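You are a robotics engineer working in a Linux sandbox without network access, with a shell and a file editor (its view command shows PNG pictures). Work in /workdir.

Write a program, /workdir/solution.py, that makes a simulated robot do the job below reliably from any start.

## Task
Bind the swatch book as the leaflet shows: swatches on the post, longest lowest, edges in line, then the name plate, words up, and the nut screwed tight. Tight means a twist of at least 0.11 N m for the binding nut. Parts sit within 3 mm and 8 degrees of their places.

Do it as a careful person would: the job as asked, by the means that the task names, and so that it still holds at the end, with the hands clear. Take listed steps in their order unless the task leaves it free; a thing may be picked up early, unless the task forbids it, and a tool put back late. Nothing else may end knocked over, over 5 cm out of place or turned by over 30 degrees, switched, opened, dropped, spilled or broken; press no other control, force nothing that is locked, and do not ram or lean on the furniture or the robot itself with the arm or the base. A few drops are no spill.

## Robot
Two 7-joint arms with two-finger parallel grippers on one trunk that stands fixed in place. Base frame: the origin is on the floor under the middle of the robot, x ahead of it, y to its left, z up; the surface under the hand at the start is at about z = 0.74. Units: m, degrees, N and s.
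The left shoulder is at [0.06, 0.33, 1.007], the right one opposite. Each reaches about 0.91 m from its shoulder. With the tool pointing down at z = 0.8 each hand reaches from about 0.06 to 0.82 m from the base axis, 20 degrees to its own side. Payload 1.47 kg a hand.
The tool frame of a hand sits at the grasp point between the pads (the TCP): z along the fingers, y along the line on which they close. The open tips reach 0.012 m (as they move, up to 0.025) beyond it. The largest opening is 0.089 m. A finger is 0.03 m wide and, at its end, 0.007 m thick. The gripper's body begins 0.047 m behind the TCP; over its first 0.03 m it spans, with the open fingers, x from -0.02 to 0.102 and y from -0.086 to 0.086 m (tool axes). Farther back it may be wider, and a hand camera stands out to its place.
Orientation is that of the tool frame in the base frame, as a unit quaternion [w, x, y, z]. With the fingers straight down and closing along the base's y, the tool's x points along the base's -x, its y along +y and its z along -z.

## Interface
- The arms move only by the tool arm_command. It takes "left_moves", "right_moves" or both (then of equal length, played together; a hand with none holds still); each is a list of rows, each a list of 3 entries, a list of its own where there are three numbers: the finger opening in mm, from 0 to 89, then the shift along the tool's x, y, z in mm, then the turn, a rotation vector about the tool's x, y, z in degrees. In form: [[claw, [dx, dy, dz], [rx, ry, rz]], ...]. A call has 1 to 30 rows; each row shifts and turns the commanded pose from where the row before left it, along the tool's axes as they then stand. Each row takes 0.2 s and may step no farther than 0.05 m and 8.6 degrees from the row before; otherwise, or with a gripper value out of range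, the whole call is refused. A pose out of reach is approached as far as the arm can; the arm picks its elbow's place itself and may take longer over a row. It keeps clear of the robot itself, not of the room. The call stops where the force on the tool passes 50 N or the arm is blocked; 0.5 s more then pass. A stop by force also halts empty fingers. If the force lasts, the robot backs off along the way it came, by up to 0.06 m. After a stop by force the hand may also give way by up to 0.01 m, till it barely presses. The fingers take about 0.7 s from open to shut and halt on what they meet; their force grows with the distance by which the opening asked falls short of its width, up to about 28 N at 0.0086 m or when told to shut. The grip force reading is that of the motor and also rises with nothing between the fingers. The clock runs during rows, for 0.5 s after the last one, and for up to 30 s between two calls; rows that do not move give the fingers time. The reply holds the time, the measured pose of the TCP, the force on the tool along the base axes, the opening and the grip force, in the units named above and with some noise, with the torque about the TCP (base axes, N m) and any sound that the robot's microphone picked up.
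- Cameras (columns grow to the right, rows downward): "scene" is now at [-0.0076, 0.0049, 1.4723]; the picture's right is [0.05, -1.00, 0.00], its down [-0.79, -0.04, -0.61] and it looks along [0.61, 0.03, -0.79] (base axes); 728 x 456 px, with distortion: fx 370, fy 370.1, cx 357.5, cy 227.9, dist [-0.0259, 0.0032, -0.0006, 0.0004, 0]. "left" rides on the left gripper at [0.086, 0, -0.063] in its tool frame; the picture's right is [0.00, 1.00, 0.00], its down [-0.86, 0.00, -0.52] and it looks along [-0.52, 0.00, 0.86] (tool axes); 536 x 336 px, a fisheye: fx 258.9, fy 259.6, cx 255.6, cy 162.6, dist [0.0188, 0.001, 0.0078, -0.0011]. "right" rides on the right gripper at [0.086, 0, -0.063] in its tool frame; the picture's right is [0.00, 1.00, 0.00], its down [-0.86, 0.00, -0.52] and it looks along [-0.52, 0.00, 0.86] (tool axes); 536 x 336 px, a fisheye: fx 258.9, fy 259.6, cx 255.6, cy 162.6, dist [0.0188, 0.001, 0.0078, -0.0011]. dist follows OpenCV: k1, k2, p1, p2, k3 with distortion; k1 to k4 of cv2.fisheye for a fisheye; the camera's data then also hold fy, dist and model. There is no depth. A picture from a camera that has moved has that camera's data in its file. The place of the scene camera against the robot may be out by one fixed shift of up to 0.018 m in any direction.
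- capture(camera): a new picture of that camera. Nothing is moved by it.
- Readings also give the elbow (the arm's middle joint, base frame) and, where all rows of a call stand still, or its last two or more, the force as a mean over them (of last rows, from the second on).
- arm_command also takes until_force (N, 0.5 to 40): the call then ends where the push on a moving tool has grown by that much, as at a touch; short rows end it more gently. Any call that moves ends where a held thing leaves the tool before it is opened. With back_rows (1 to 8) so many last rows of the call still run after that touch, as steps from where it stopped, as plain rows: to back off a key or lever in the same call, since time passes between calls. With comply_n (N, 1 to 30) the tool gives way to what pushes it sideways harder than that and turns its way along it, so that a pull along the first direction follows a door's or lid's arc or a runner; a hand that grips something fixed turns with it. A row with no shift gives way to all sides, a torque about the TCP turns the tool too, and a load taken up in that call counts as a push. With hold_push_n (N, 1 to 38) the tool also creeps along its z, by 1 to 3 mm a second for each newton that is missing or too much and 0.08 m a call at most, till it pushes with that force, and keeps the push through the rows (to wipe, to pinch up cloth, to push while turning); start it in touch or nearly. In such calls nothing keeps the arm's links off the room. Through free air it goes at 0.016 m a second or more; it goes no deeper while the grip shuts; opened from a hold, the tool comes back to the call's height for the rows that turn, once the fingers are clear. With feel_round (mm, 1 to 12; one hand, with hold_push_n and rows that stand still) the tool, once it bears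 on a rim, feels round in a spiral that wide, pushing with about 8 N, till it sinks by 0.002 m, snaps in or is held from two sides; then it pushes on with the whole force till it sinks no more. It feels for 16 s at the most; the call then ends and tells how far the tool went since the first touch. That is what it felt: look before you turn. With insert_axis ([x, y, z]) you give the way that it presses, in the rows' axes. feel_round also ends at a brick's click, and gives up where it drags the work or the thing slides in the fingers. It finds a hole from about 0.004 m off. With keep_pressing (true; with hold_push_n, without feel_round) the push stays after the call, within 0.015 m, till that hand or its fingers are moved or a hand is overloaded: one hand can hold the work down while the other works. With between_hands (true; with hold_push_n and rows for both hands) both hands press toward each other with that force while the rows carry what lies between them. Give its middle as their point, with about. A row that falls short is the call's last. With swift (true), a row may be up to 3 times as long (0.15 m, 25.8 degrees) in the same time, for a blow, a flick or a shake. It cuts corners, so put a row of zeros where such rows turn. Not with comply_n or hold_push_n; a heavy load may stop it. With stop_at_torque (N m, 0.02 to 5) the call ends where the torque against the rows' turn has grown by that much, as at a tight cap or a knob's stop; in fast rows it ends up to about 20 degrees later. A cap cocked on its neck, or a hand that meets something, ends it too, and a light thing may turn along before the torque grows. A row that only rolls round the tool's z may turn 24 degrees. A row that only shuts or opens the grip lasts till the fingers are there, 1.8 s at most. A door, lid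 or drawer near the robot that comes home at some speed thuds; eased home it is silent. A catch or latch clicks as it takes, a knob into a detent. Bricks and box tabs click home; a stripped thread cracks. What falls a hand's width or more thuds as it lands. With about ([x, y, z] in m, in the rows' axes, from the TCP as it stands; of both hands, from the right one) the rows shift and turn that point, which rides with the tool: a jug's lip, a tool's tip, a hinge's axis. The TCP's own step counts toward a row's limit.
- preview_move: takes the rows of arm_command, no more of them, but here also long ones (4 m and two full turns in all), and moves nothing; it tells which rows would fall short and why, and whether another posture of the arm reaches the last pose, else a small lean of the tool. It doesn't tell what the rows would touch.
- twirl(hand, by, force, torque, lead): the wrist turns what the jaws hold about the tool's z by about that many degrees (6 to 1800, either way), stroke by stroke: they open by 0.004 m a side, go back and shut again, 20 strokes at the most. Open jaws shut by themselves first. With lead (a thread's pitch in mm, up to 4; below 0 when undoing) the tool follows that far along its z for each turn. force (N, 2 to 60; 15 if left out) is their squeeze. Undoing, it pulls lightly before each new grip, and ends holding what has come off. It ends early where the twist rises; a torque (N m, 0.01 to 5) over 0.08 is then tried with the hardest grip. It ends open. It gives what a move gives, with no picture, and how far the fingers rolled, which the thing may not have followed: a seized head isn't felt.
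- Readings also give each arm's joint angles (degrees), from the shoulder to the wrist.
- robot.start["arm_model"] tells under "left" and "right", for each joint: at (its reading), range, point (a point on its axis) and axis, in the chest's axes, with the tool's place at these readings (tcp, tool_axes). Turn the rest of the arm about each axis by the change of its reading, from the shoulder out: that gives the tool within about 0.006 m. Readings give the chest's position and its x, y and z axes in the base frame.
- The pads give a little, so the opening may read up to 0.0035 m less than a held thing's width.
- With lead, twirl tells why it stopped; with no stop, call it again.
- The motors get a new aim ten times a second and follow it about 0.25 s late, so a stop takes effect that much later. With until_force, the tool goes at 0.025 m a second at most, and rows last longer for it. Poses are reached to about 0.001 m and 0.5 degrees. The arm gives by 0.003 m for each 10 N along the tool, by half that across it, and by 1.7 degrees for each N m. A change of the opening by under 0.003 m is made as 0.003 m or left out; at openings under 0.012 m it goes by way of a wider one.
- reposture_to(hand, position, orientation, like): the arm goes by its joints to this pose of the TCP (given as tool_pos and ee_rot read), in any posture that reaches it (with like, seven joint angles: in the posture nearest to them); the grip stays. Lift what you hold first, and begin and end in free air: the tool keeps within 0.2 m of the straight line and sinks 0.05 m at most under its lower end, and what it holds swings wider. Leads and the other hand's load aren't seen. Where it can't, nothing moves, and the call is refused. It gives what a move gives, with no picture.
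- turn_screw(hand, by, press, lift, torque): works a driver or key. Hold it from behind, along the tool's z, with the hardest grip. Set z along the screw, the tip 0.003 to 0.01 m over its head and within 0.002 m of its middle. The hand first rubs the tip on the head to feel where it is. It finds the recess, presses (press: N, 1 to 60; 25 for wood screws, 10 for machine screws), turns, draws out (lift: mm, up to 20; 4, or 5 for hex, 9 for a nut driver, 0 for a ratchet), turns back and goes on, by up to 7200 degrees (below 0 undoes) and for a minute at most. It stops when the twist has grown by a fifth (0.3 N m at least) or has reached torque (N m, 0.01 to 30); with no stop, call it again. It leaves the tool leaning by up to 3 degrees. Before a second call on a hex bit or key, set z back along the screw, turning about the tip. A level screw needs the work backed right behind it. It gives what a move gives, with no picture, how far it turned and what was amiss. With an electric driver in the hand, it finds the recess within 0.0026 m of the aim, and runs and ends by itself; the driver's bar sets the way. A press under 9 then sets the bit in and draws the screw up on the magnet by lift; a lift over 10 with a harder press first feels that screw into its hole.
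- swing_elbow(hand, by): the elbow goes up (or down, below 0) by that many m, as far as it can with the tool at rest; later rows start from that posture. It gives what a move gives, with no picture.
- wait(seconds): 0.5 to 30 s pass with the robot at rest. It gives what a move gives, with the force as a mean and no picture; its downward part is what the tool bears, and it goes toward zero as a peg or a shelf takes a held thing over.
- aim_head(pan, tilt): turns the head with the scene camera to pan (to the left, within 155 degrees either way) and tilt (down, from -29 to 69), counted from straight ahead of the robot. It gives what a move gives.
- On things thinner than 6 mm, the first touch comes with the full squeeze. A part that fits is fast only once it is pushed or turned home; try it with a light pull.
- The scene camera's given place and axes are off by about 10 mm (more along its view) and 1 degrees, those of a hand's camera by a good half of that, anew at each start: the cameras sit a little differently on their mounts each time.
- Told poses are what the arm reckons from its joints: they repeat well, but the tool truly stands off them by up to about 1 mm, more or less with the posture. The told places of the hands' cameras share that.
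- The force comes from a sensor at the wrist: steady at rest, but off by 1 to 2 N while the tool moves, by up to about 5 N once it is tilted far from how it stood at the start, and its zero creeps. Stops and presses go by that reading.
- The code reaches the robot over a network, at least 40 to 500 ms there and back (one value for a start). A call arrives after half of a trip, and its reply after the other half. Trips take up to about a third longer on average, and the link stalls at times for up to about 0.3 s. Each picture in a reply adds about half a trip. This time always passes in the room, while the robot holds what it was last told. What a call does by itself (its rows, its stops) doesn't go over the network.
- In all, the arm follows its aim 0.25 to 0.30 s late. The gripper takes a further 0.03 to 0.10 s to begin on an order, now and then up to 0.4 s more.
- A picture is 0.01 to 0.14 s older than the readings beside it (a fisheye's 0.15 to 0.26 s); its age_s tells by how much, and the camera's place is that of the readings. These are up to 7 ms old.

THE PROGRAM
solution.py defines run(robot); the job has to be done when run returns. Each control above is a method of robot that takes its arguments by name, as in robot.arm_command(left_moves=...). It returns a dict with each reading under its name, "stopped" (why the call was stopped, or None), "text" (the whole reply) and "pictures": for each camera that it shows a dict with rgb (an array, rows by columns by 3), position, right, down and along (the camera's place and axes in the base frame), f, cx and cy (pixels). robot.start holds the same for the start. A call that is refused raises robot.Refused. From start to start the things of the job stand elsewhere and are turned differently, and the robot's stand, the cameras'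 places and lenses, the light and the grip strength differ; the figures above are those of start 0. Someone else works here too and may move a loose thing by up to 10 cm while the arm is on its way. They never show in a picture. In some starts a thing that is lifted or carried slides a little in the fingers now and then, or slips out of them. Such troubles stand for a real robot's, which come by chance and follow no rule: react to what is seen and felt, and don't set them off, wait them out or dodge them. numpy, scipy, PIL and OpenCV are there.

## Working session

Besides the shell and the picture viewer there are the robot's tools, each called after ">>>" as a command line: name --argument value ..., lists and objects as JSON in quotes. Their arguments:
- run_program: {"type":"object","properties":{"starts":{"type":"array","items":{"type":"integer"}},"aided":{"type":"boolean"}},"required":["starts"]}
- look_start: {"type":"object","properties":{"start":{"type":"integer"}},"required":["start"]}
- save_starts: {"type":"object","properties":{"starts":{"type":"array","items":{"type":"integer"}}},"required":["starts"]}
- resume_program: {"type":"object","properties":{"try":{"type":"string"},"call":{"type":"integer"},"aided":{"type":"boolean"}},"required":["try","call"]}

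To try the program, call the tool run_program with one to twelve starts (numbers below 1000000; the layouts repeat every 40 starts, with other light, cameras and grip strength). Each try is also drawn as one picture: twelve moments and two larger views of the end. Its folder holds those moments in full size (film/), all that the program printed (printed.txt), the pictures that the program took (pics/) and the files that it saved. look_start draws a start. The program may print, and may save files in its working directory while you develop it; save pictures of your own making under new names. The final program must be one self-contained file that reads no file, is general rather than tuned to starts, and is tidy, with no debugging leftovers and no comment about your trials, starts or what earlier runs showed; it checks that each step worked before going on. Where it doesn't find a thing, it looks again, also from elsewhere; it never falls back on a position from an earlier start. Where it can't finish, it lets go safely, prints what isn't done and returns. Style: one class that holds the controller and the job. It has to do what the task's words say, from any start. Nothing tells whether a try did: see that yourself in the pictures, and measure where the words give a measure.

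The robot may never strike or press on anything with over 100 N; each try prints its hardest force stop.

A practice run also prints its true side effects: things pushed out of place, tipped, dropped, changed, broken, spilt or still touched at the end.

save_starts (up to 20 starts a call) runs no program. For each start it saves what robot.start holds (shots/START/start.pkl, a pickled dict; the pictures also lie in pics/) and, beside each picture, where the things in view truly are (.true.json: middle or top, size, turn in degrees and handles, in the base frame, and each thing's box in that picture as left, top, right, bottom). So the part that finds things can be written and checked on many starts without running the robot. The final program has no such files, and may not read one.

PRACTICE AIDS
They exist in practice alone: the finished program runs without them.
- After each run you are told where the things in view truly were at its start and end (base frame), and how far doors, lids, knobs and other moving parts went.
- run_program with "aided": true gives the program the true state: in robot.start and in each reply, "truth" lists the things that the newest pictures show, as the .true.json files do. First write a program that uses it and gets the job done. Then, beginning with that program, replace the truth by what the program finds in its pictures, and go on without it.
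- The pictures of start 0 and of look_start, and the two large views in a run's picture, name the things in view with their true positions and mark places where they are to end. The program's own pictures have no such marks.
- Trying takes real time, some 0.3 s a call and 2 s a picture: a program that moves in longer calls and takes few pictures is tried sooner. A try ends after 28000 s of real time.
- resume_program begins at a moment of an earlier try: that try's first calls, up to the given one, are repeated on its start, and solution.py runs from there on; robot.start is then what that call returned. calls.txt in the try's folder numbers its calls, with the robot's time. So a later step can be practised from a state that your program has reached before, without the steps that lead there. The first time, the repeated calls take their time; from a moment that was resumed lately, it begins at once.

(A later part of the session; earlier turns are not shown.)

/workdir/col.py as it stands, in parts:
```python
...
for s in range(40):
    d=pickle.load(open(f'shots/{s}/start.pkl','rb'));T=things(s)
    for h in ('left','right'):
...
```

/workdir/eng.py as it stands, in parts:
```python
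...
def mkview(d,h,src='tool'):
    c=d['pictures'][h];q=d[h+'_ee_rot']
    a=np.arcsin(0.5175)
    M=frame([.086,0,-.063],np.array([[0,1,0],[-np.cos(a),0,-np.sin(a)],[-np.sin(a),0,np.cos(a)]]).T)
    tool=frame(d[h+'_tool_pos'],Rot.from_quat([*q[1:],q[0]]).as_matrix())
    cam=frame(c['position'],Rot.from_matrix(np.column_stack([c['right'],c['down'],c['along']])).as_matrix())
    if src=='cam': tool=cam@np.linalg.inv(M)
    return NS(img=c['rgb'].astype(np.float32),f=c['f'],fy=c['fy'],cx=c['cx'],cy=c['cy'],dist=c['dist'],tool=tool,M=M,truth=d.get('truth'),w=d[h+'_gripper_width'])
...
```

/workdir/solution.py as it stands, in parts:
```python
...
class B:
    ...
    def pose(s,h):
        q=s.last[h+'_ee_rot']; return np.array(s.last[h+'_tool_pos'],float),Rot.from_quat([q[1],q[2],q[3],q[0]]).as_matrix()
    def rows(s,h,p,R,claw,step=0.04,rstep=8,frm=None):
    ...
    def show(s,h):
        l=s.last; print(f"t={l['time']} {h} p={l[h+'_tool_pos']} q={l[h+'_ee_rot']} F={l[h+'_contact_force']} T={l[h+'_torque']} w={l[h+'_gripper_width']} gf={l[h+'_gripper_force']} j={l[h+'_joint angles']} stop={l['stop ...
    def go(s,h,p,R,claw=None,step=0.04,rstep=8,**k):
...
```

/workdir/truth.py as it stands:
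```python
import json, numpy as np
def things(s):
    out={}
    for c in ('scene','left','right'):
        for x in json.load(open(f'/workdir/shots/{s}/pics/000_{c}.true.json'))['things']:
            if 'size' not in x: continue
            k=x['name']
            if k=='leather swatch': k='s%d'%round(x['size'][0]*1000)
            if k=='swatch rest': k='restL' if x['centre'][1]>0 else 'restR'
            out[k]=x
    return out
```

```bash
cd /workdir; mkdir -p src; cat > src/10_head.py <<'E'
"""Bind the leather swatch book: swatches on the post, longest lowest, then name plate and nut.

All lengths are in m and all angles in degrees. A pose is a 4 x 4 matrix in the base frame.
A part's own frame lies on its top face in the middle of its hole (the board's: at the foot
of its post), with x toward the near end and z up. The direction of x is its heading.
"""
from types import SimpleNamespace as Record

import cv2
import numpy as np
from scipy import ndimage
from scipy.optimize import least_squares
from scipy.spatial.transform import Rotation


def shape(name, length, colour, width=0.05, thick=0.0032, end=0.016, corner=0.006,
          hole=0.0067, top=0.02, shiny=False):
    """A flat part. end: from its hole to its near end; top: its height where it is laid out."""
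    return Record(name=name, length=length, colour=np.array(colour, float), width=width,
                  thick=thick, end=end, corner=corner, hole=hole, top=top, shiny=shiny)


SWATCHES = [
    shape("black swatch", 0.154, (52, 52, 52)),
    shape("brown swatch", 0.141, (110, 76, 57)),
    shape("red swatch", 0.128, (132, 50, 48)),
    shape("blue swatch", 0.115, (64, 82, 125)),
    shape("green swatch", 0.102, (78, 108, 80)),
    shape("orange swatch", 0.089, (190, 107, 49)),
    shape("tan swatch", 0.076, (187, 160, 120)),
    shape("white swatch", 0.063, (203, 196, 179)),
]
PLATE = shape("name plate", 0.049, (177, 179, 174), thick=0.004, shiny=True)
NUT = shape("binding nut", 0.0245, (158, 124, 55), width=0.0245, thick=0.0125, end=0.01225,
            corner=0.01225, hole=0.0062, top=0.0125, shiny=True)
BOARD = shape("back board", 0.179, (105, 81, 61), width=0.058, thick=0.005, end=0.02,
              hole=0, top=0.005)
POST = shape("post", 0.0045, (200, 160, 70), width=0.0045, thick=0, end=0.00225,
             corner=0.00225, hole=0, top=0.044, shiny=True)
LABEL = Record(at=-0.149, colour=np.array((215, 210, 190.0)))
LAYERS = SWATCHES + [PLATE]

HANDS = {"left": 1, "right": -1}
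# How far the finger tips stand beyond the TCP, by the opening.
TIP_REACH = ((0, 0.023, 0.03, 0.05, 0.06, 0.07, 0.089),
             (0.0244, 0.0252, 0.025, 0.0229, 0.0212, 0.0189, 0.0124))
FINGER_WIDTH = 0.03
WIDE_OPEN = 0.089
CARRY_HEIGHT = 0.06      # of the finger tips over the table: clear of the post
FACE_DOWN = np.diag([1.0, -1, -1, 1])


def frame(position=(0, 0, 0), turn=(0, 0, 0)):
    """The pose with this position and this rotation vector."""
    pose = np.eye(4)
    pose[:3, :3] = Rotation.from_rotvec(turn, degrees=True).as_matrix()
    pose[:3, 3] = position
    return pose


def level(position, heading):
    return frame(position, (0, 0, heading))


def apply(pose, points):
    return np.asarray(points) @ pose[:3, :3].T + pose[:3, 3]


def raised(pose, by):
    return frame((0, 0, by)) @ pose


def turn_of(pose):
    return Rotation.from_matrix(pose[:3, :3]).as_rotvec(degrees=True)


def split(pose):
    """The heading of an upright pose, and the rotation vector that tilts it."""
    axis = np.cross((0, 0, 1), pose[:3, 2])
    tilt = np.degrees(axis * np.arccos(np.clip(pose[2, 2], -1, 1)) / (np.linalg.norm(axis) + 1e-12))
    x = frame(turn=-tilt)[:3, :3] @ pose[:3, 0]
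    return np.degrees(np.arctan2(x[1], x[0])), tilt


def heading_of(pose):
    return split(pose)[0]


def tilt_of(pose):
    return np.linalg.norm(split(pose)[1])


def wrap(angle):
    return (angle + 180) % 360 - 180


def apart(a, b):
    """The distance of two poses, seen from above."""
    return np.linalg.norm(a[:2, 3] - b[:2, 3])


def middle(part, pose):
    return apply(pose, (part.end - part.length / 2, 0, 0))


def tip_reach(opening):
    return np.interp(opening, *TIP_REACH)


class SwatchBookBinder:
    def __init__(self, robot):
        self.robot = robot
        self.state = robot.start
        self.arms = {hand: self.measure_arm(hand) for hand in HANDS}
        self.claw = {hand: self.opening(hand) for hand in HANDS}
        self.mount = {hand: self.told_mount(hand) for hand in HANDS}
        self.table = {hand: 0.74 for hand in HANDS}     # as each arm reckons it
        self.table_colour = {}
        self.places = {}                                # part name -> pose where last seen
        self.held = {hand: None for hand in HANDS}
        self.stacked = 0                                # layers on the post

E
cat > src/20_arm.py <<'E'
    # ------------------------------------------------------------------ arms

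    def measure_arm(self, hand):
        """The shoulder's place and the lengths that decide how far the hand reaches."""
        model = self.robot.start["arm_model"][hand]
        joints, tcp = np.array(model["point"]), np.array(model["tcp"])
        along = np.array(model["tool_axes"])[2]
        hand_length = (tcp - joints[5]) @ along
        return Record(
            shoulder=joints[1] + self.robot.start["chest position"],
            length=np.linalg.norm(joints[3] - joints[1]) + np.linalg.norm(joints[5] - joints[3]),
            hand_length=hand_length,
            wrist_offset=np.linalg.norm(tcp - joints[5] - hand_length * along),
            wrist_sense=-np.sign(np.dot(model["axis"][6], along)))

    def tool(self, hand):
        pose = frame(self.state[hand + "_tool_pos"])
        pose[:3, :3] = Rotation.from_quat(np.roll(self.state[hand + "_ee_rot"], -1)).as_matrix()
        return pose

    def opening(self, hand):
        return self.state[hand + "_gripper_width"]

    def spare_reach(self, hand, tool):
        """How much farther than this pose the arm could stretch."""
        arm, along = self.arms[hand], tool[:3, 2]
        span = tool[:3, 3] - arm.hand_length * along - arm.shoulder
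        across = np.linalg.norm(span - (span @ along) * along) - arm.wrist_offset
        return arm.length - np.hypot(across, span @ along)

    def bearing(self, hand, pose):
        """The direction from the shoulder to a pose, seen from above."""
        x, y = pose[:2, 3] - self.arms[hand].shoulder[:2]
        return np.degrees(np.arctan2(y, x))

    def nearest_hand(self, pose):
        return "left" if pose[1, 3] > 0 else "right"

    def within_reach(self, hand, tool, axis=None):
        """The tool leant outward about its finger tips as far as is needed to reach there."""
        tips = apply(tool, (0, 0, tip_reach(self.claw[hand])))
        outward = level((0, 0, 0), self.bearing(hand, tool))[:3, 1] * -1
        axis = outward if axis is None else axis * np.sign(axis @ outward)
        for lean in np.arange(0, 40, 0.5):
            leant = frame(tips, axis * lean) @ frame(-tips) @ tool
            if self.spare_reach(hand, leant) > 0.012:
                return leant
        raise RuntimeError(f"the {hand} hand cannot reach {np.round(tips, 2)}")

    def wrist_turn(self, hand, goal):
        """The change of heading to the goal, the way round that the wrist's range allows."""
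        start, sense = self.tool(hand), self.arms[hand].wrist_sense
        turn = wrap(heading_of(goal @ FACE_DOWN) - heading_of(start @ FACE_DOWN))
        swing = wrap(self.bearing(hand, goal) - self.bearing(hand, start))
        wrist = self.state[hand + "_joint angles"][6] + sense * (turn - swing)
        if abs(wrist) > 180 and abs(turn - swing) > 5:
            turn -= 360 * sense * np.sign(wrist)
        return turn

    def send(self, hand, rows, **stops):
        """Play rows of (shift, turn); True if they ran to their end."""
        claw = float(min(89, 1000 * self.claw[hand]))
        rows = [[claw, [1000 * float(v) for v in shift], [float(v) for v in turn]]
                for shift, turn in rows]
        for first in range(0, len(rows), 30):
            self.state = self.robot.arm_command(**{hand + "_moves": rows[first:first + 30]}, **stops)
            if self.state["stopped"]:
                return False
        return True

    def move(self, hand, goal, step=0.035, still=0, **stops):
        """Go straight to the goal, then stand still for so many rows; False if stopped."""
        start = self.tool(hand)
        heading, tilt = split(start @ FACE_DOWN)
        turn, more_tilt = self.wrist_turn(hand, goal), split(goal @ FACE_DOWN)[1] - tilt
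        way = goal[:3, 3] - start[:3, 3]
        count = int(max(np.linalg.norm(way) / step, np.hypot(turn, np.linalg.norm(more_tilt)) / 8)) + 1
        poses = [frame(start[:3, 3] + t * way, tilt + t * more_tilt)
                 @ level((0, 0, 0), heading + t * turn) @ FACE_DOWN
                 for t in np.linspace(0, 1, count + 1)]
        steps = [np.linalg.inv(a) @ b for a, b in zip(poses, poses[1:])] + [np.eye(4)] * still
        return self.send(hand, [(s[:3, 3], turn_of(s)) for s in steps], **stops)

    def shift(self, hand, way, step=0.035, still=0, **stops):
        """Shift the commanded pose by a vector in the base frame; False if stopped."""
        count = int(np.linalg.norm(way) / step) + 1
        part = self.tool(hand)[:3, :3].T @ way / count
        return self.send(hand, [(part, np.zeros(3))] * count + [np.zeros((2, 3))] * still, **stops)

    def set_claw(self, hand, opening):
        self.claw[hand] = opening
        return self.send(hand, [np.zeros((2, 3))] * 2)

    def miss(self, hand, goal):
        """How far the tool stands from the goal: distance and angle."""
        error = np.linalg.inv(goal) @ self.tool(hand)
        return np.linalg.norm(error[:3, 3]), np.linalg.norm(turn_of(error))

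    def settle(self, hand, goal, tolerance=0.0004):
        """Go to the goal and correct what the arm's play leaves over; False if stopped."""
        free = self.move(hand, goal, still=2)
        for _ in range(6):
            error = goal[:3, 3] - self.tool(hand)[:3, 3]
            if not free or (np.linalg.norm(error[:2]) < tolerance and abs(error[2]) < 0.0007):
                break
            free = self.shift(hand, 0.7 * error, still=1)
        return free

    def reposture(self, hand, goal):
        """Go to the goal by the joints, with the elbow up."""
        bearing, side = self.bearing(hand, goal), HANDS[hand]
        wrist = self.arms[hand].wrist_sense * wrap(heading_of(goal @ FACE_DOWN) - bearing)
        quaternion = np.roll(Rotation.from_matrix(goal[:3, :3]).as_quat(), 1)
        self.state = self.robot.reposture_to(
            hand=hand, position=goal[:3, 3].tolist(), orientation=quaternion.tolist(),
            like=[float(-side * bearing), 10, 0, 105, 0, 65, float(wrist)])

    def rise(self, hand):
        """Lift the finger tips straight up to the carrying height."""
        tool = self.tool(hand)
        short = self.table[hand] + CARRY_HEIGHT + tip_reach(self.opening(hand)) - tool[2, 3]
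        return short < 0.003 or self.shift(hand, (0, 0, short), step=0.02)

    def travel(self, hand, goal, still=2):
        """Go to the goal over everything on the table; False if a held part slipped out."""
        other = "left" if hand == "right" else "right"
        if HANDS[other] * (self.tool(other)[1, 3] - goal[1, 3]) < 0.3:
            self.park(other)
        lowest = self.table[hand] + CARRY_HEIGHT + tip_reach(self.claw[hand])
        above = raised(goal, max(0, lowest - goal[2, 3]))
        ways = [above] if above[2, 3] - goal[2, 3] < 0.002 else [above, goal]
        free = self.rise(hand) and all(
            self.move(hand, pose, still=still * (pose is ways[-1])) for pose in ways)
        if not free and self.held[hand] and not self.is_holding(hand):
            return False
        distance, angle = self.miss(hand, goal)
        if distance > 0.005 or angle > 2:
            self.rise(hand)
            self.reposture(hand, raised(above, 0.05))
            self.move(hand, goal, still=still)
            distance, angle = self.miss(hand, goal)
            if distance > 0.005 or angle > 2:
                raise RuntimeError(f"the {hand} hand did not get to {np.round(goal[:3, 3], 3)}")
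        return True

    def park(self, hand):
        heading = heading_of(self.tool(hand) @ FACE_DOWN)
        goal = level((0.45, 0.46 * HANDS[hand], self.table[hand] + 0.2), np.clip(heading, -120, 120))
        self.rise(hand)
        self.move(hand, goal @ FACE_DOWN, step=0.045)

    def is_holding(self, hand):
        """Whether the fingers, asked to shut further, stand on the held part."""
        self.set_claw(hand, self.claw[hand])
        return abs(self.opening(hand) - self.held[hand].part.width) < 0.0025

E
cat > src/30_eye.py <<'E'
    # --------------------------------------------------------------- cameras

    def told_mount(self, hand):
        """The camera's pose in the tool frame, as the robot tells it."""
        picture = self.state["pictures"][hand]
        camera = frame(picture["position"])
        axes = np.column_stack([picture[axis] for axis in ("right", "down", "along")])
        camera[:3, :3] = Rotation.from_matrix(axes).as_matrix()
        return np.linalg.inv(self.tool(hand)) @ camera

    def look(self, hand):
        """A picture of the hand's camera, with a mask of what the hand itself leaves free."""
        return self.make_view(hand, self.robot.capture(camera=hand)["pictures"][hand])

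    def make_view(self, hand, picture):
        view = Record(hand=hand, lens=picture, tool=self.tool(hand),
                      rgb=picture["rgb"].astype(np.float32))
        view.free = np.zeros(view.rgb.shape[:2], np.float32)
        view.free[2:-12, 2:-2] = 1
        rows, columns = np.indices(view.free.shape)
        view.free[np.hypot(columns - picture["cx"], rows - picture["cy"]) > 1.08 * picture["f"]] = 0
        half, tip = self.opening(hand) / 2, tip_reach(self.opening(hand))
        for side in (1, -1):
            for thick, front, back in ((0.009, -0.001, 0.014), (0.015, 0.012, 0.04), (0.05, 0.036, 0.07)):
                self.hide(view, apply(view.tool, [(x, side * y, tip - z) for x in (-0.017, 0, 0.017)
                                                  for y in (half - 0.001, half + thick)
                                                  for z in (front, back)]))
        return view

    def hide(self, view, points):
        """Take what these points span out of the view's mask."""
        hull = cv2.convexHull(np.round(self.project(view, points)).astype(np.int32))
        cv2.fillConvexPoly(view.free, hull, 0)

    def camera(self, view):
        return view.tool @ self.mount[view.hand]

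    def project(self, view, points, camera=None):
        """The pixels at which the fisheye shows points of the base frame."""
        camera = self.camera(view) if camera is None else camera
        local, lens = (points - camera[:3, 3]) @ camera[:3, :3], view.lens
        radius = np.maximum(np.hypot(local[..., 0], local[..., 1]), 1e-9)
        angle = np.arctan2(radius, local[..., 2])
        scale = angle * np.polyval([*lens["dist"][3::-1], 1], np.minimum(angle, 1.4) ** 2) / radius
        return local[..., :2] * scale[..., None] * (lens["f"], lens["fy"]) + (lens["cx"], lens["cy"])

    @staticmethod
    def sample(image, pixels):
        grid = pixels.astype(np.float32).reshape(len(pixels), -1, 2)
        values = cv2.remap(image, grid[..., 0], grid[..., 1], cv2.INTER_LINEAR)
        return values.reshape(pixels.shape[:-1] + image.shape[2:])

    def colours(self, view, points):
        """The colours seen at these points, and which of them are in free view."""
        pixels = self.project(view, points)
        return self.sample(view.rgb, pixels), self.sample(view.free, pixels) > 0.99

    def top_view(self, view, centre, radius, cell):
        """A square of the level plane through centre: rows along x, columns along y."""
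        steps = np.arange(-round(radius / cell), round(radius / cell) + 1) * cell
        points = np.stack(np.meshgrid(steps, steps, [0], indexing="ij"), -1)[:, :, 0] + centre
        return (points, *self.colours(view, points))

    @staticmethod
    def tint(rgb):
        """Two hues and the brightness, on a scale on which light and shade only add."""
        red, green, blue = np.moveaxis(np.log(rgb + 12), -1, 0)
        return np.stack([red - green, blue - green, (red + green + blue) / 3], -1)

    def likeness(self, rgb, colour, hue=0.11, light=0.45):
        """From 0 to 1: how well colours agree with a given one."""
        difference = (self.tint(rgb) - self.tint(colour)) / (hue, hue, light)
        return np.exp(-0.5 * (difference ** 2).sum(-1))

    def part_likeness(self, rgb, part):
        return self.likeness(rgb, part.colour, *((0.16, 0.8) if part.shiny else ()))

    def table_likeness(self, rgb, hand):
        return self.likeness(rgb, self.table_colour[hand], hue=0.07, light=0.6)

    def learn_table_colour(self, view):
        """The table's colour is the commonest one in the middle of the work space."""
        _, rgb, free = self.top_view(view, (0.6, 0, self.table[view.hand]), 0.24, 0.008)
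        rgb = rgb[free]
        votes = self.likeness(rgb[None], rgb[::10, None], hue=0.03, light=0.3)
        self.table_colour[view.hand] = np.median(rgb[votes[votes.sum(1).argmax()] > 0.3], axis=0)

    # -------------------------------------------------------------- outlines

    @staticmethod
    def outline(part):
        """Points on a part's top edges, their normals, and which edge each is on (4: the hole)."""
        x, y = part.length / 2 - part.corner, part.width / 2 - part.corner
        rim = []
        for edge, (a, b) in enumerate((((x, -y), (x, y)), ((x, y), (-x, y)),
                                       ((-x, y), (-x, -y)), ((-x, -y), (x, -y)))):
            count = int(np.hypot(a[0] - b[0], a[1] - b[1]) / 0.0025)
            rim += [(np.add(a, np.subtract(b, a) * (i + 0.5) / count), 90 * edge, edge)
                    for i in range(count)]
            arc = 2 if count else 8
            rim += [(np.array(b), 90 * (edge + (i + 0.5) / arc), (edge + 2 * i // arc) % 4)
                    for i in range(arc)]
        centres, angles, edges = (np.array(column) for column in zip(*rim))
        normals = np.column_stack([np.cos(np.radians(angles)), np.sin(np.radians(angles)), 0 * angles])
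        points = np.column_stack([centres + (part.end - part.length / 2, 0), 0 * angles])
        points += part.corner * normals
        if part.hole:
            angles = np.arange(20) * np.pi / 10
            ring = np.column_stack([np.cos(angles), np.sin(angles), 0 * angles])
            points, normals = np.vstack([points, ring * part.hole / 2]), np.vstack([normals, -ring])
            edges = np.append(edges, [4] * 20)
        return points, normals, edges

    def find_edges(self, view, part, pose, span):
        """Across each point of the outline, the sharpest change of colour within span pixels."""
        points, normals, edges = self.outline(part)
        eye = apply(np.linalg.inv(pose), self.camera(view)[:3, 3])
        wall = np.outer(((eye - points) * normals).sum(1) > 0, (0, 0, part.thick))

        def pixels(of):
            return self.project(view, apply(pose, of))

        along = pixels(points + 1e-4 * np.cross((0, 0, 1), normals)) - pixels(points)
        along /= np.linalg.norm(along, axis=1, keepdims=True)
        across = along[:, ::-1] * (1, -1)
        wall_width = abs(((pixels(points - wall) - pixels(points)) * across).sum(1))
        if part.colour.max() < 60:      # a dark part's side wall cannot be told from its face
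            points = points - wall
        expected = pixels(points)
        offsets = np.arange(-span - 1.5, span + 1.6, 0.5)
        grid = (expected[:, None, None] + offsets[:, None, None] * across[:, None, None]
                + np.array([-1, 0, 1])[:, None] * along[:, None, None])
        profile = self.sample(view.rgb, grid).mean(2)
        change = np.linalg.norm(profile[:, 3:] - profile[:, :-3], axis=2)
        before, peak, after = change[:, :-2], change[:, 1:-1], change[:, 2:]
        offsets = offsets[1:-4] + 0.75
        merit = peak * (peak >= before) * (peak >= after) * np.exp(-(offsets / span) ** 2)
        best = np.arange(len(points)), merit.argmax(1)
        bend = np.minimum(before[best] - 2 * peak[best] + after[best], -1e-3)
        offset = offsets[best[1]] + 0.25 * np.clip((before[best] - after[best]) / bend, -1, 1)
        seen = self.sample(view.free, grid[:, [0, len(offsets) // 2, -1], 1]).min(1) > 0.99
        sharp = (merit[best] > 0) * np.clip(peak[best] / 8 - 0.75, 0, 1)
        return Record(points=points, edges=edges, across=across, seen=seen, sharp=sharp,
                      pixels=expected + offset[:, None] * across, offset=offset, wall=wall_width,
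                      weight=seen * sharp / (1 + (wall_width / 2) ** 2))

    def fit(self, view, part, pose, height=0.0, tilt=0.0, spans=(7, 5, 3, 2, 2)):
        """Fit a part's outline to the picture; its height and tilt may be off by about so much.

        Returns the pose and the share of the visible outline that lies on an edge.
        """
        turns = 10.0 if part.corner < part.width / 2 else 0
        leeway = np.array([0.01, 0.01, height, tilt, tilt, turns]) + 1e-9
        change = np.zeros(6)

        def changed(by):
            return pose @ frame(*np.split(by * leeway, 2))

        for span in spans:
            found = self.find_edges(view, part, changed(change), span)

            def errors(by):
                pixels = self.project(view, apply(changed(by), found.points))
                return ((pixels - found.pixels) * found.across).sum(1)

            for _ in range(4):
                error = errors(change)
                slopes = np.column_stack([(errors(change + step) - error) / 1e-3 for step in 1e-3 * np.eye(6)])
                weight = found.weight / (1 + (4 * error / span) ** 2)
                change -= np.linalg.solve(slopes.T @ (weight[:, None] * slopes) + np.eye(6),
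                                          slopes.T @ (weight * error) + change)
        return changed(change), self.support(view, part, changed(change))

    def support(self, view, part, pose):
        """From 0 to 1: how well the picture shows the part's outline there, on all its sides."""
        found = self.find_edges(view, part, pose, 2)
        hits = found.sharp * (abs(found.offset) < 1 + found.wall / 2)
        sides = [hits[found.seen & (found.edges == edge)] for edge in range(4)]
        return np.mean([side.sum() / max(len(side), 3) for side in sides])

    def face_likeness(self, view, part, pose):
        """How well the top face has the part's colour."""
        points, normals, edges = self.outline(part)
        rgb, free = self.colours(view, apply(pose, (points - 0.004 * normals)[edges < 4]))
        return self.part_likeness(rgb[free], part).mean() if free.any() else 0

    def hole_contrast(self, view, part, pose):
        """How much the place of the hole stands out from the face round it."""
        angles = np.arange(12) * np.pi / 6
        rings = np.multiply.outer((0.001, 0.002, 0.003, 0.0055),
                                  np.column_stack([np.cos(angles), np.sin(angles), 0 * angles]))
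        rgb, free = self.colours(view, apply(pose, rings))
        return np.linalg.norm(rgb[:3] - np.median(rgb[3], axis=0), axis=2).mean() if free.all() else None

    def layer_height(self, count):
        """Of the top of so many layers over the board's face."""
        return sum(part.thick for part in LAYERS[:count])

    def book_likeness(self, view, pose):
        """How well the label and each layer's free strip show their colours where they belong."""
        strips = [(LABEL.at, 0, LABEL.colour)]
        strips += [(part.end - part.length + 0.004, self.layer_height(i + 1), part.colour)
                   for i, part in enumerate(LAYERS[:self.stacked])]
        scores = []
        for x, z, colour in strips:
            rgb, free = self.colours(view, apply(pose, [(x, y, z) for y in np.linspace(-0.02, 0.02, 9)]))
            scores.append(np.mean(self.likeness(rgb, colour, hue=0.14, light=0.6) * free))
        return np.array(scores)

    def turn_hole_first(self, view, part, pose):
        """Of the poses with the same outline, the one that has the hole (or the post) right."""
        if part is NUT:
            return pose
        centre = frame((part.end - part.length / 2, 0, 0))
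        step = 90 if abs(part.length - part.width) < 0.005 else 180
        poses = [pose @ centre @ level((0, 0, 0), turn) @ np.linalg.inv(centre)
                 for turn in range(0, 360, step)]
        if part is BOARD:
            return max(poses, key=lambda option: self.book_likeness(view, option).sum())
        return max(poses, key=lambda option: self.hole_contrast(view, part, option) or 8)

    def candidates(self, view, part, centre, radius, headings):
        """Level poses round centre at which a top view looks like the part, best first."""
        cell = 0.001 if part is NUT else 0.002
        points, rgb, free = self.top_view(view, centre, radius + 0.6 * part.length, cell)
        rgb = cv2.GaussianBlur(rgb, (0, 0), 0.6)
        table = self.table_likeness(rgb, view.hand)
        inside = free * (1 - table if part is BOARD else self.part_likeness(rgb, part))
        slopes = [slope * free[..., None] for slope in np.gradient(self.tint(rgb) * (1.5, 1.5, 1), axis=(0, 1))]
        length, width, size = round(part.length / cell), round(part.width / cell), len(rgb)

        def mean(image, rows, columns, down=0, right=0):
            return np.roll(cv2.blur(image, (columns, rows)), (-down, -right), (0, 1))

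        found = []
        for heading in headings:
            cos, sin = np.cos(np.radians(heading)), np.sin(np.radians(heading))
            ends = (np.linalg.norm(cos * slopes[0] + sin * slopes[1], axis=2)
                    - np.linalg.norm(cos * slopes[1] - sin * slopes[0], axis=2)) / 0.05
            maps = np.dstack([np.clip(ends, 0, 1), np.clip(-ends, 0, 1), inside, table]).astype(np.float32)
            warp = cv2.getRotationMatrix2D((size // 2, size // 2), -float(heading), 1)
            ends, sides, face, around = cv2.split(cv2.warpAffine(maps, warp, (size, size)))
            ends, sides = cv2.dilate(ends, np.ones((3, 1))), cv2.dilate(sides, np.ones((1, 3)))
            score = sum(mean(ends, 1, width * 2 // 3, sign * length // 2, 0)
                        + mean(sides, length * 2 // 3, 1, 0, sign * width // 2) for sign in (1, -1)) / 4
            score *= mean(face, *((length - 4, width - 4) if part is not NUT else (17, 17)))
            if part is BOARD or part is NUT:
                score *= 0.25 + sum(mean(around, 3, width, sign * (length // 2 + 6), 0)
                                    + mean(around, length, 3, 0, sign * (width // 2 + 6))
                                    for sign in (1, -1)) * 0.75 / 4
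            for _ in range(2):
                _, best, _, (column, row) = cv2.minMaxLoc(score)
                cv2.circle(score, (column, row), width // 2, 0, -1)
                offset = (row - size // 2) * cell + part.length / 2 - part.end, (column - size // 2) * cell, 0
                found.append((best, level(centre, heading) @ frame(offset)))
        found.sort(key=lambda item: -item[0])
        distinct = []
        for score, pose in found:
            if score > 0.1 and all(np.linalg.norm(middle(part, pose) - middle(part, other)) > 0.01
                                   for _, other in distinct):
                distinct.append((score, pose))
        return distinct[:3]

    def find(self, view, part, centre, radius, headings=None, slack=0.003):
        """The part's pose if it shows within radius of centre (its top's middle), else None."""
        if headings is None:
            headings = [0] if part is NUT else range(0, 180, 4)
        best, best_score = None, 0
        for score, pose in self.candidates(view, part, centre, radius, headings):
            pose = self.turn_hole_first(view, part, pose)
            pose, support = self.fit(view, part, pose, height=slack, spans=(4, 3, 2, 2))
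            if support > 0.55 and score * support > max(best_score, 0.15):
                best, best_score = self.turn_hole_first(view, part, pose), score * support
        return best

E
cat > mk.sh <<'E'
#!/bin/bash
# usage: mk.sh [extra files]  -> solution.py
cd /workdir; cat src/*.py > core.py; cat core.py "$@" > solution.py
E
chmod +x mk.sh; ./mk.sh
cat > off.py <<'E'
import pickle,numpy as np,importlib,sys
from types import SimpleNamespace as NS
from core import *
from truth import things
np.set_printoptions(precision=2,suppress=True,linewidth=200)
KEY={p.name:('s%d'%round(p.length*1000) if 'swatch' in p.name else p.name) for p in LAYERS+[NUT,BOARD]}
def fake(d): return SwatchBookBinder(NS(start=d))
def true_pose(p,T):
    t=T[KEY[p.name]];return level([*t['centre'][:2],0.74+p.top],t['yaw']+180)@frame((p.length/2-p.end,0,0))
E
cat > t_find.py <<'E'
from off import *
import time,collections
S=collections.defaultdict(list)
for s in range(int(sys.argv[1]),40,int(sys.argv[2])):
    d=pickle.load(open(f'shots/{s}/start.pkl','rb'));T=things(s);b=fake(d);t0=time.time()
    for h in HANDS:
        v=b.make_view(h,d['pictures'][h]);b.learn_table_colour(v)
        for p in LAYERS+[NUT,BOARD]:
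            tp=true_pose(p,T);vis=b.colours(v,apply(tp,b.outline(p)[0]))[1].mean();dist=np.linalg.norm(tp[:3,3]-b.camera(v)[:3,3])
            f=b.find(v,p,(0.58,0.1*HANDS[h],0.74+p.top),0.33,slack=0.01)
            if f is None: r='none'
            elif np.linalg.norm(middle(p,f)[:2]-middle(p,tp)[:2])>.035: r='WRONG'
            elif p is not NUT and abs(wrap(heading_of(f)-heading_of(tp)))>10: r='flip'
            else: r='ok'
            S[p.name,vis>.97 and dist<.45].append(r)
            if r=='WRONG' or (r!='ok' and vis>.97 and dist<.45): print(s,h,p.name,r,'vis %.2f dist %.2f'%(vis,dist),None if f is None else f[:3,3],flush=True)
print(time.time()-t0)
for k in sorted(S):print(k,dict(collections.Counter(S[k])))
E
export OMP_NUM_THREADS=1 OPENBLAS_NUM_THREADS=1; timeout 550 python3 t_find.py 0 4
```

```text
4 left brown swatch WRONG vis 0.00 dist 0.30 [ 0.5  -0.06  0.76]
4 left white swatch WRONG vis 0.00 dist 0.59 [ 0.9  -0.14  0.75]
4 left name plate WRONG vis 0.00 dist 0.42 [ 0.89 -0.11  0.76]
12 left back board WRONG vis 0.77 dist 0.43 [ 0.5  -0.37  0.71]
16 left white swatch WRONG vis 0.00 dist 0.57 [ 0.49 -0.06  0.75]
16 right brown swatch WRONG vis 1.00 dist 0.65 [ 0.7  -0.06  0.79]
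16 right binding nut none vis 1.00 dist 0.34 None
32 left white swatch WRONG vis 0.00 dist 0.55 [0.83 0.18 0.76]
32 right back board WRONG vis 0.80 dist 0.55 [0.49 0.15 0.75]
36 left back board WRONG vis 0.72 dist 0.51 [ 0.56 -0.25  0.72]
9.581629514694214
('back board', np.False_) {'ok': 13, 'WRONG': 3}
('back board', np.True_) {'ok': 4}
('binding nut', np.False_) {'ok': 9, 'none': 2}
('binding nut', np.True_) {'ok': 8, 'none': 1}
('black swatch', np.False_) {'ok': 12, 'none': 2}
('black swatch', np.True_) {'ok': 6}
('blue swatch', np.False_) {'ok': 14, 'none': 2}
('blue swatch', np.True_) {'ok': 4}
('brown swatch', np.False_) {'ok': 10, 'WRONG': 2}
('brown swatch', np.True_) {'ok': 8}
('green swatch', np.False_) {'ok': 9, 'none': 3, 'flip': 1}
('green swatch', np.True_) {'ok': 7}
('name plate', np.False_) {'ok': 5, 'WRONG': 1}
('name plate', np.True_) {'ok': 14}
('orange swatch', np.False_) {'ok': 16, 'none': 1, 'flip': 1}
('orange swatch', np.True_) {'ok': 2}
('red swatch', np.False_) {'ok': 7, 'none': 3}
('red swatch', np.True_) {'ok': 10}
('tan swatch', np.False_) {'ok': 13}
('tan swatch', np.True_) {'ok': 7}
('white swatch', np.False_) {'ok': 8, 'WRONG': 3}
('white swatch', np.True_) {'ok': 9}
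```

```bash
cd /workdir; ls; cat mk.sh; cat src/10_head.py
```

```text
ba.py
ba2.py
base.py
col.py
core.py
eng.py
feas.py
mk.sh
mont.py
off.py
orth.py
p1.py
p2.py
p3.py
pics
runs
shots
solution.py
src
start0
t_find.py
truth.py
v
#!/bin/bash
# usage: mk.sh [extra files]  -> solution.py
cd /workdir; cat src/*.py > core.py; cat core.py "$@" > solution.py
"""Bind the leather swatch book: swatches on the post, longest lowest, then name plate and nut.

All lengths are in m and all angles in degrees. A pose is a 4 x 4 matrix in the base frame.
A part's own frame lies on its top face in the middle of its hole (the board's: at the foot
of its post), with x toward the near end and z up. The direction of x is its heading.
"""
from types import SimpleNamespace as Record

import cv2
import numpy as np
from scipy import ndimage
from scipy.optimize import least_squares
from scipy.spatial.transform import Rotation


def shape(name, length, colour, width=0.05, thick=0.0032, end=0.016, corner=0.006,
          hole=0.0067, top=0.02, shiny=False):
    """A flat part. end: from its hole to its near end; top: its height where it is laid out."""
    return Record(name=name, length=length, colour=np.array(colour, float), width=width,
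                  thick=thick, end=end, corner=corner, hole=hole, top=top, shiny=shiny)


SWATCHES = [
    shape("black swatch", 0.154, (52, 52, 52)),
    shape("brown swatch", 0.141, (110, 76, 57)),
    shape("red swatch", 0.128, (132, 50, 48)),
    shape("blue swatch", 0.115, (64, 82, 125)),
    shape("green swatch", 0.102, (78, 108, 80)),
    shape("orange swatch", 0.089, (190, 107, 49)),
    shape("tan swatch", 0.076, (187, 160, 120)),
    shape("white swatch", 0.063, (203, 196, 179)),
]
PLATE = shape("name plate", 0.049, (177, 179, 174), thick=0.004, shiny=True)
NUT = shape("binding nut", 0.0245, (158, 124, 55), width=0.0245, thick=0.0125, end=0.01225,
            corner=0.01225, hole=0.0062, top=0.0125, shiny=True)
BOARD = shape("back board", 0.179, (105, 81, 61), width=0.058, thick=0.005, end=0.02,
              hole=0, top=0.005)
POST = shape("post", 0.0045, (200, 160, 70), width=0.0045, thick=0, end=0.00225,
             corner=0.00225, hole=0, top=0.044, shiny=True)
LABEL = Record(at=-0.149, colour=np.array((215, 210, 190.0)))
LAYERS = SWATCHES + [PLATE]

HANDS = {"left": 1, "right": -1}
# How far the finger tips stand beyond the TCP, by the opening.
TIP_REACH = ((0, 0.023, 0.03, 0.05, 0.06, 0.07, 0.089),
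             (0.0244, 0.0252, 0.025, 0.0229, 0.0212, 0.0189, 0.0124))
FINGER_WIDTH = 0.03
WIDE_OPEN = 0.089
CARRY_HEIGHT = 0.06      # of the finger tips over the table: clear of the post
FACE_DOWN = np.diag([1.0, -1, -1, 1])


def frame(position=(0, 0, 0), turn=(0, 0, 0)):
    """The pose with this position and this rotation vector."""
    pose = np.eye(4)
    pose[:3, :3] = Rotation.from_rotvec(turn, degrees=True).as_matrix()
    pose[:3, 3] = position
    return pose


def level(position, heading):
    return frame(position, (0, 0, heading))


def apply(pose, points):
    return np.asarray(points) @ pose[:3, :3].T + pose[:3, 3]


def raised(pose, by):
    return frame((0, 0, by)) @ pose


def turn_of(pose):
    return Rotation.from_matrix(pose[:3, :3]).as_rotvec(degrees=True)


def split(pose):
    """The heading of an upright pose, and the rotation vector that tilts it."""
    axis = np.cross((0, 0, 1), pose[:3, 2])
    tilt = np.degrees(axis * np.arccos(np.clip(pose[2, 2], -1, 1)) / (np.linalg.norm(axis) + 1e-12))
    x = frame(turn=-tilt)[:3, :3] @ pose[:3, 0]
    return np.degrees(np.arctan2(x[1], x[0])), tilt


def heading_of(pose):
    return split(pose)[0]


def tilt_of(pose):
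    return np.linalg.norm(split(pose)[1])


def wrap(angle):
    return (angle + 180) % 360 - 180


def apart(a, b):
    """The distance of two poses, seen from above."""
    return np.linalg.norm(a[:2, 3] - b[:2, 3])


def middle(part, pose):
    return apply(pose, (part.end - part.length / 2, 0, 0))


def tip_reach(opening):
    return np.interp(opening, *TIP_REACH)


class SwatchBookBinder:
    def __init__(self, robot):
        self.robot = robot
        self.state = robot.start
        self.arms = {hand: self.measure_arm(hand) for hand in HANDS}
        self.claw = {hand: self.opening(hand) for hand in HANDS}
        self.mount = {hand: self.told_mount(hand) for hand in HANDS}
        self.table = {hand: 0.74 for hand in HANDS}     # as each arm reckons it
        self.table_colour = {}
        self.places = {}                                # part name -> pose where last seen
        self.held = {hand: None for hand in HANDS}
        self.stacked = 0                                # layers on the post
```

```bash
cd /workdir; cat src/20_arm.py
```

```text
    # ------------------------------------------------------------------ arms

    def measure_arm(self, hand):
        """The shoulder's place and the lengths that decide how far the hand reaches."""
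        model = self.robot.start["arm_model"][hand]
        joints, tcp = np.array(model["point"]), np.array(model["tcp"])
        along = np.array(model["tool_axes"])[2]
        hand_length = (tcp - joints[5]) @ along
        return Record(
            shoulder=joints[1] + self.robot.start["chest position"],
            length=np.linalg.norm(joints[3] - joints[1]) + np.linalg.norm(joints[5] - joints[3]),
            hand_length=hand_length,
            wrist_offset=np.linalg.norm(tcp - joints[5] - hand_length * along),
            wrist_sense=-np.sign(np.dot(model["axis"][6], along)))

    def tool(self, hand):
        pose = frame(self.state[hand + "_tool_pos"])
        pose[:3, :3] = Rotation.from_quat(np.roll(self.state[hand + "_ee_rot"], -1)).as_matrix()
        return pose

    def opening(self, hand):
        return self.state[hand + "_gripper_width"]

    def spare_reach(self, hand, tool):
        """How much farther than this pose the arm could stretch."""
        arm, along = self.arms[hand], tool[:3, 2]
        span = tool[:3, 3] - arm.hand_length * along - arm.shoulder
        across = np.linalg.norm(span - (span @ along) * along) - arm.wrist_offset
        return arm.length - np.hypot(across, span @ along)

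    def bearing(self, hand, pose):
        """The direction from the shoulder to a pose, seen from above."""
        x, y = pose[:2, 3] - self.arms[hand].shoulder[:2]
        return np.degrees(np.arctan2(y, x))

    def nearest_hand(self, pose):
        return "left" if pose[1, 3] > 0 else "right"

    def within_reach(self, hand, tool, axis=None):
        """The tool leant outward about its finger tips as far as is needed to reach there."""
        tips = apply(tool, (0, 0, tip_reach(self.claw[hand])))
        outward = level((0, 0, 0), self.bearing(hand, tool))[:3, 1] * -1
        axis = outward if axis is None else axis * np.sign(axis @ outward)
        for lean in np.arange(0, 40, 0.5):
            leant = frame(tips, axis * lean) @ frame(-tips) @ tool
            if self.spare_reach(hand, leant) > 0.012:
                return leant
        raise RuntimeError(f"the {hand} hand cannot reach {np.round(tips, 2)}")

    def wrist_turn(self, hand, goal):
        """The change of heading to the goal, the way round that the wrist's range allows."""
        start, sense = self.tool(hand), self.arms[hand].wrist_sense
        turn = wrap(heading_of(goal @ FACE_DOWN) - heading_of(start @ FACE_DOWN))
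        swing = wrap(self.bearing(hand, goal) - self.bearing(hand, start))
        wrist = self.state[hand + "_joint angles"][6] + sense * (turn - swing)
        if abs(wrist) > 180 and abs(turn - swing) > 5:
            turn -= 360 * sense * np.sign(wrist)
        return turn

    def send(self, hand, rows, **stops):
        """Play rows of (shift, turn); True if they ran to their end."""
        claw = float(min(89, 1000 * self.claw[hand]))
        rows = [[claw, [1000 * float(v) for v in shift], [float(v) for v in turn]]
                for shift, turn in rows]
        for first in range(0, len(rows), 30):
            self.state = self.robot.arm_command(**{hand + "_moves": rows[first:first + 30]}, **stops)
            if self.state["stopped"]:
                return False
        return True

    def move(self, hand, goal, step=0.035, still=0, **stops):
        """Go straight to the goal, then stand still for so many rows; False if stopped."""
        start = self.tool(hand)
        heading, tilt = split(start @ FACE_DOWN)
        turn, more_tilt = self.wrist_turn(hand, goal), split(goal @ FACE_DOWN)[1] - tilt
        way = goal[:3, 3] - start[:3, 3]
        count = int(max(np.linalg.norm(way) / step, np.hypot(turn, np.linalg.norm(more_tilt)) / 8)) + 1
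        poses = [frame(start[:3, 3] + t * way, tilt + t * more_tilt)
                 @ level((0, 0, 0), heading + t * turn) @ FACE_DOWN
                 for t in np.linspace(0, 1, count + 1)]
        steps = [np.linalg.inv(a) @ b for a, b in zip(poses, poses[1:])] + [np.eye(4)] * still
        return self.send(hand, [(s[:3, 3], turn_of(s)) for s in steps], **stops)

    def shift(self, hand, way, step=0.035, still=0, **stops):
        """Shift the commanded pose by a vector in the base frame; False if stopped."""
        count = int(np.linalg.norm(way) / step) + 1
        part = self.tool(hand)[:3, :3].T @ way / count
        return self.send(hand, [(part, np.zeros(3))] * count + [np.zeros((2, 3))] * still, **stops)

    def set_claw(self, hand, opening):
        self.claw[hand] = opening
        return self.send(hand, [np.zeros((2, 3))] * 2)

    def miss(self, hand, goal):
        """How far the tool stands from the goal: distance and angle."""
        error = np.linalg.inv(goal) @ self.tool(hand)
        return np.linalg.norm(error[:3, 3]), np.linalg.norm(turn_of(error))

    def settle(self, hand, goal, tolerance=0.0004):
        """Go to the goal and correct what the arm's play leaves over; False if stopped."""
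        free = self.move(hand, goal, still=2)
        for _ in range(6):
            error = goal[:3, 3] - self.tool(hand)[:3, 3]
            if not free or (np.linalg.norm(error[:2]) < tolerance and abs(error[2]) < 0.0007):
                break
            free = self.shift(hand, 0.7 * error, still=1)
        return free

    def reposture(self, hand, goal):
        """Go to the goal by the joints, with the elbow up."""
        bearing, side = self.bearing(hand, goal), HANDS[hand]
        wrist = self.arms[hand].wrist_sense * wrap(heading_of(goal @ FACE_DOWN) - bearing)
        quaternion = np.roll(Rotation.from_matrix(goal[:3, :3]).as_quat(), 1)
        self.state = self.robot.reposture_to(
            hand=hand, position=goal[:3, 3].tolist(), orientation=quaternion.tolist(),
            like=[float(-side * bearing), 10, 0, 105, 0, 65, float(wrist)])

    def rise(self, hand):
        """Lift the finger tips straight up to the carrying height."""
        tool = self.tool(hand)
        short = self.table[hand] + CARRY_HEIGHT + tip_reach(self.opening(hand)) - tool[2, 3]
        return short < 0.003 or self.shift(hand, (0, 0, short), step=0.02)

    def travel(self, hand, goal, still=2):
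        """Go to the goal over everything on the table; False if a held part slipped out."""
        other = "left" if hand == "right" else "right"
        if HANDS[other] * (self.tool(other)[1, 3] - goal[1, 3]) < 0.3:
            self.park(other)
        lowest = self.table[hand] + CARRY_HEIGHT + tip_reach(self.claw[hand])
        above = raised(goal, max(0, lowest - goal[2, 3]))
        ways = [above] if above[2, 3] - goal[2, 3] < 0.002 else [above, goal]
        free = self.rise(hand) and all(
            self.move(hand, pose, still=still * (pose is ways[-1])) for pose in ways)
        if not free and self.held[hand] and not self.is_holding(hand):
            return False
        distance, angle = self.miss(hand, goal)
        if distance > 0.005 or angle > 2:
            self.rise(hand)
            self.reposture(hand, raised(above, 0.05))
            self.move(hand, goal, still=still)
            distance, angle = self.miss(hand, goal)
            if distance > 0.005 or angle > 2:
                raise RuntimeError(f"the {hand} hand did not get to {np.round(goal[:3, 3], 3)}")
        return True

    def park(self, hand):
        heading = heading_of(self.tool(hand) @ FACE_DOWN)
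        goal = level((0.45, 0.46 * HANDS[hand], self.table[hand] + 0.2), np.clip(heading, -120, 120))
        self.rise(hand)
        self.move(hand, goal @ FACE_DOWN, step=0.045)

    def is_holding(self, hand):
        """Whether the fingers, asked to shut further, stand on the held part."""
        self.set_claw(hand, self.claw[hand])
        return abs(self.opening(hand) - self.held[hand].part.width) < 0.0025
```

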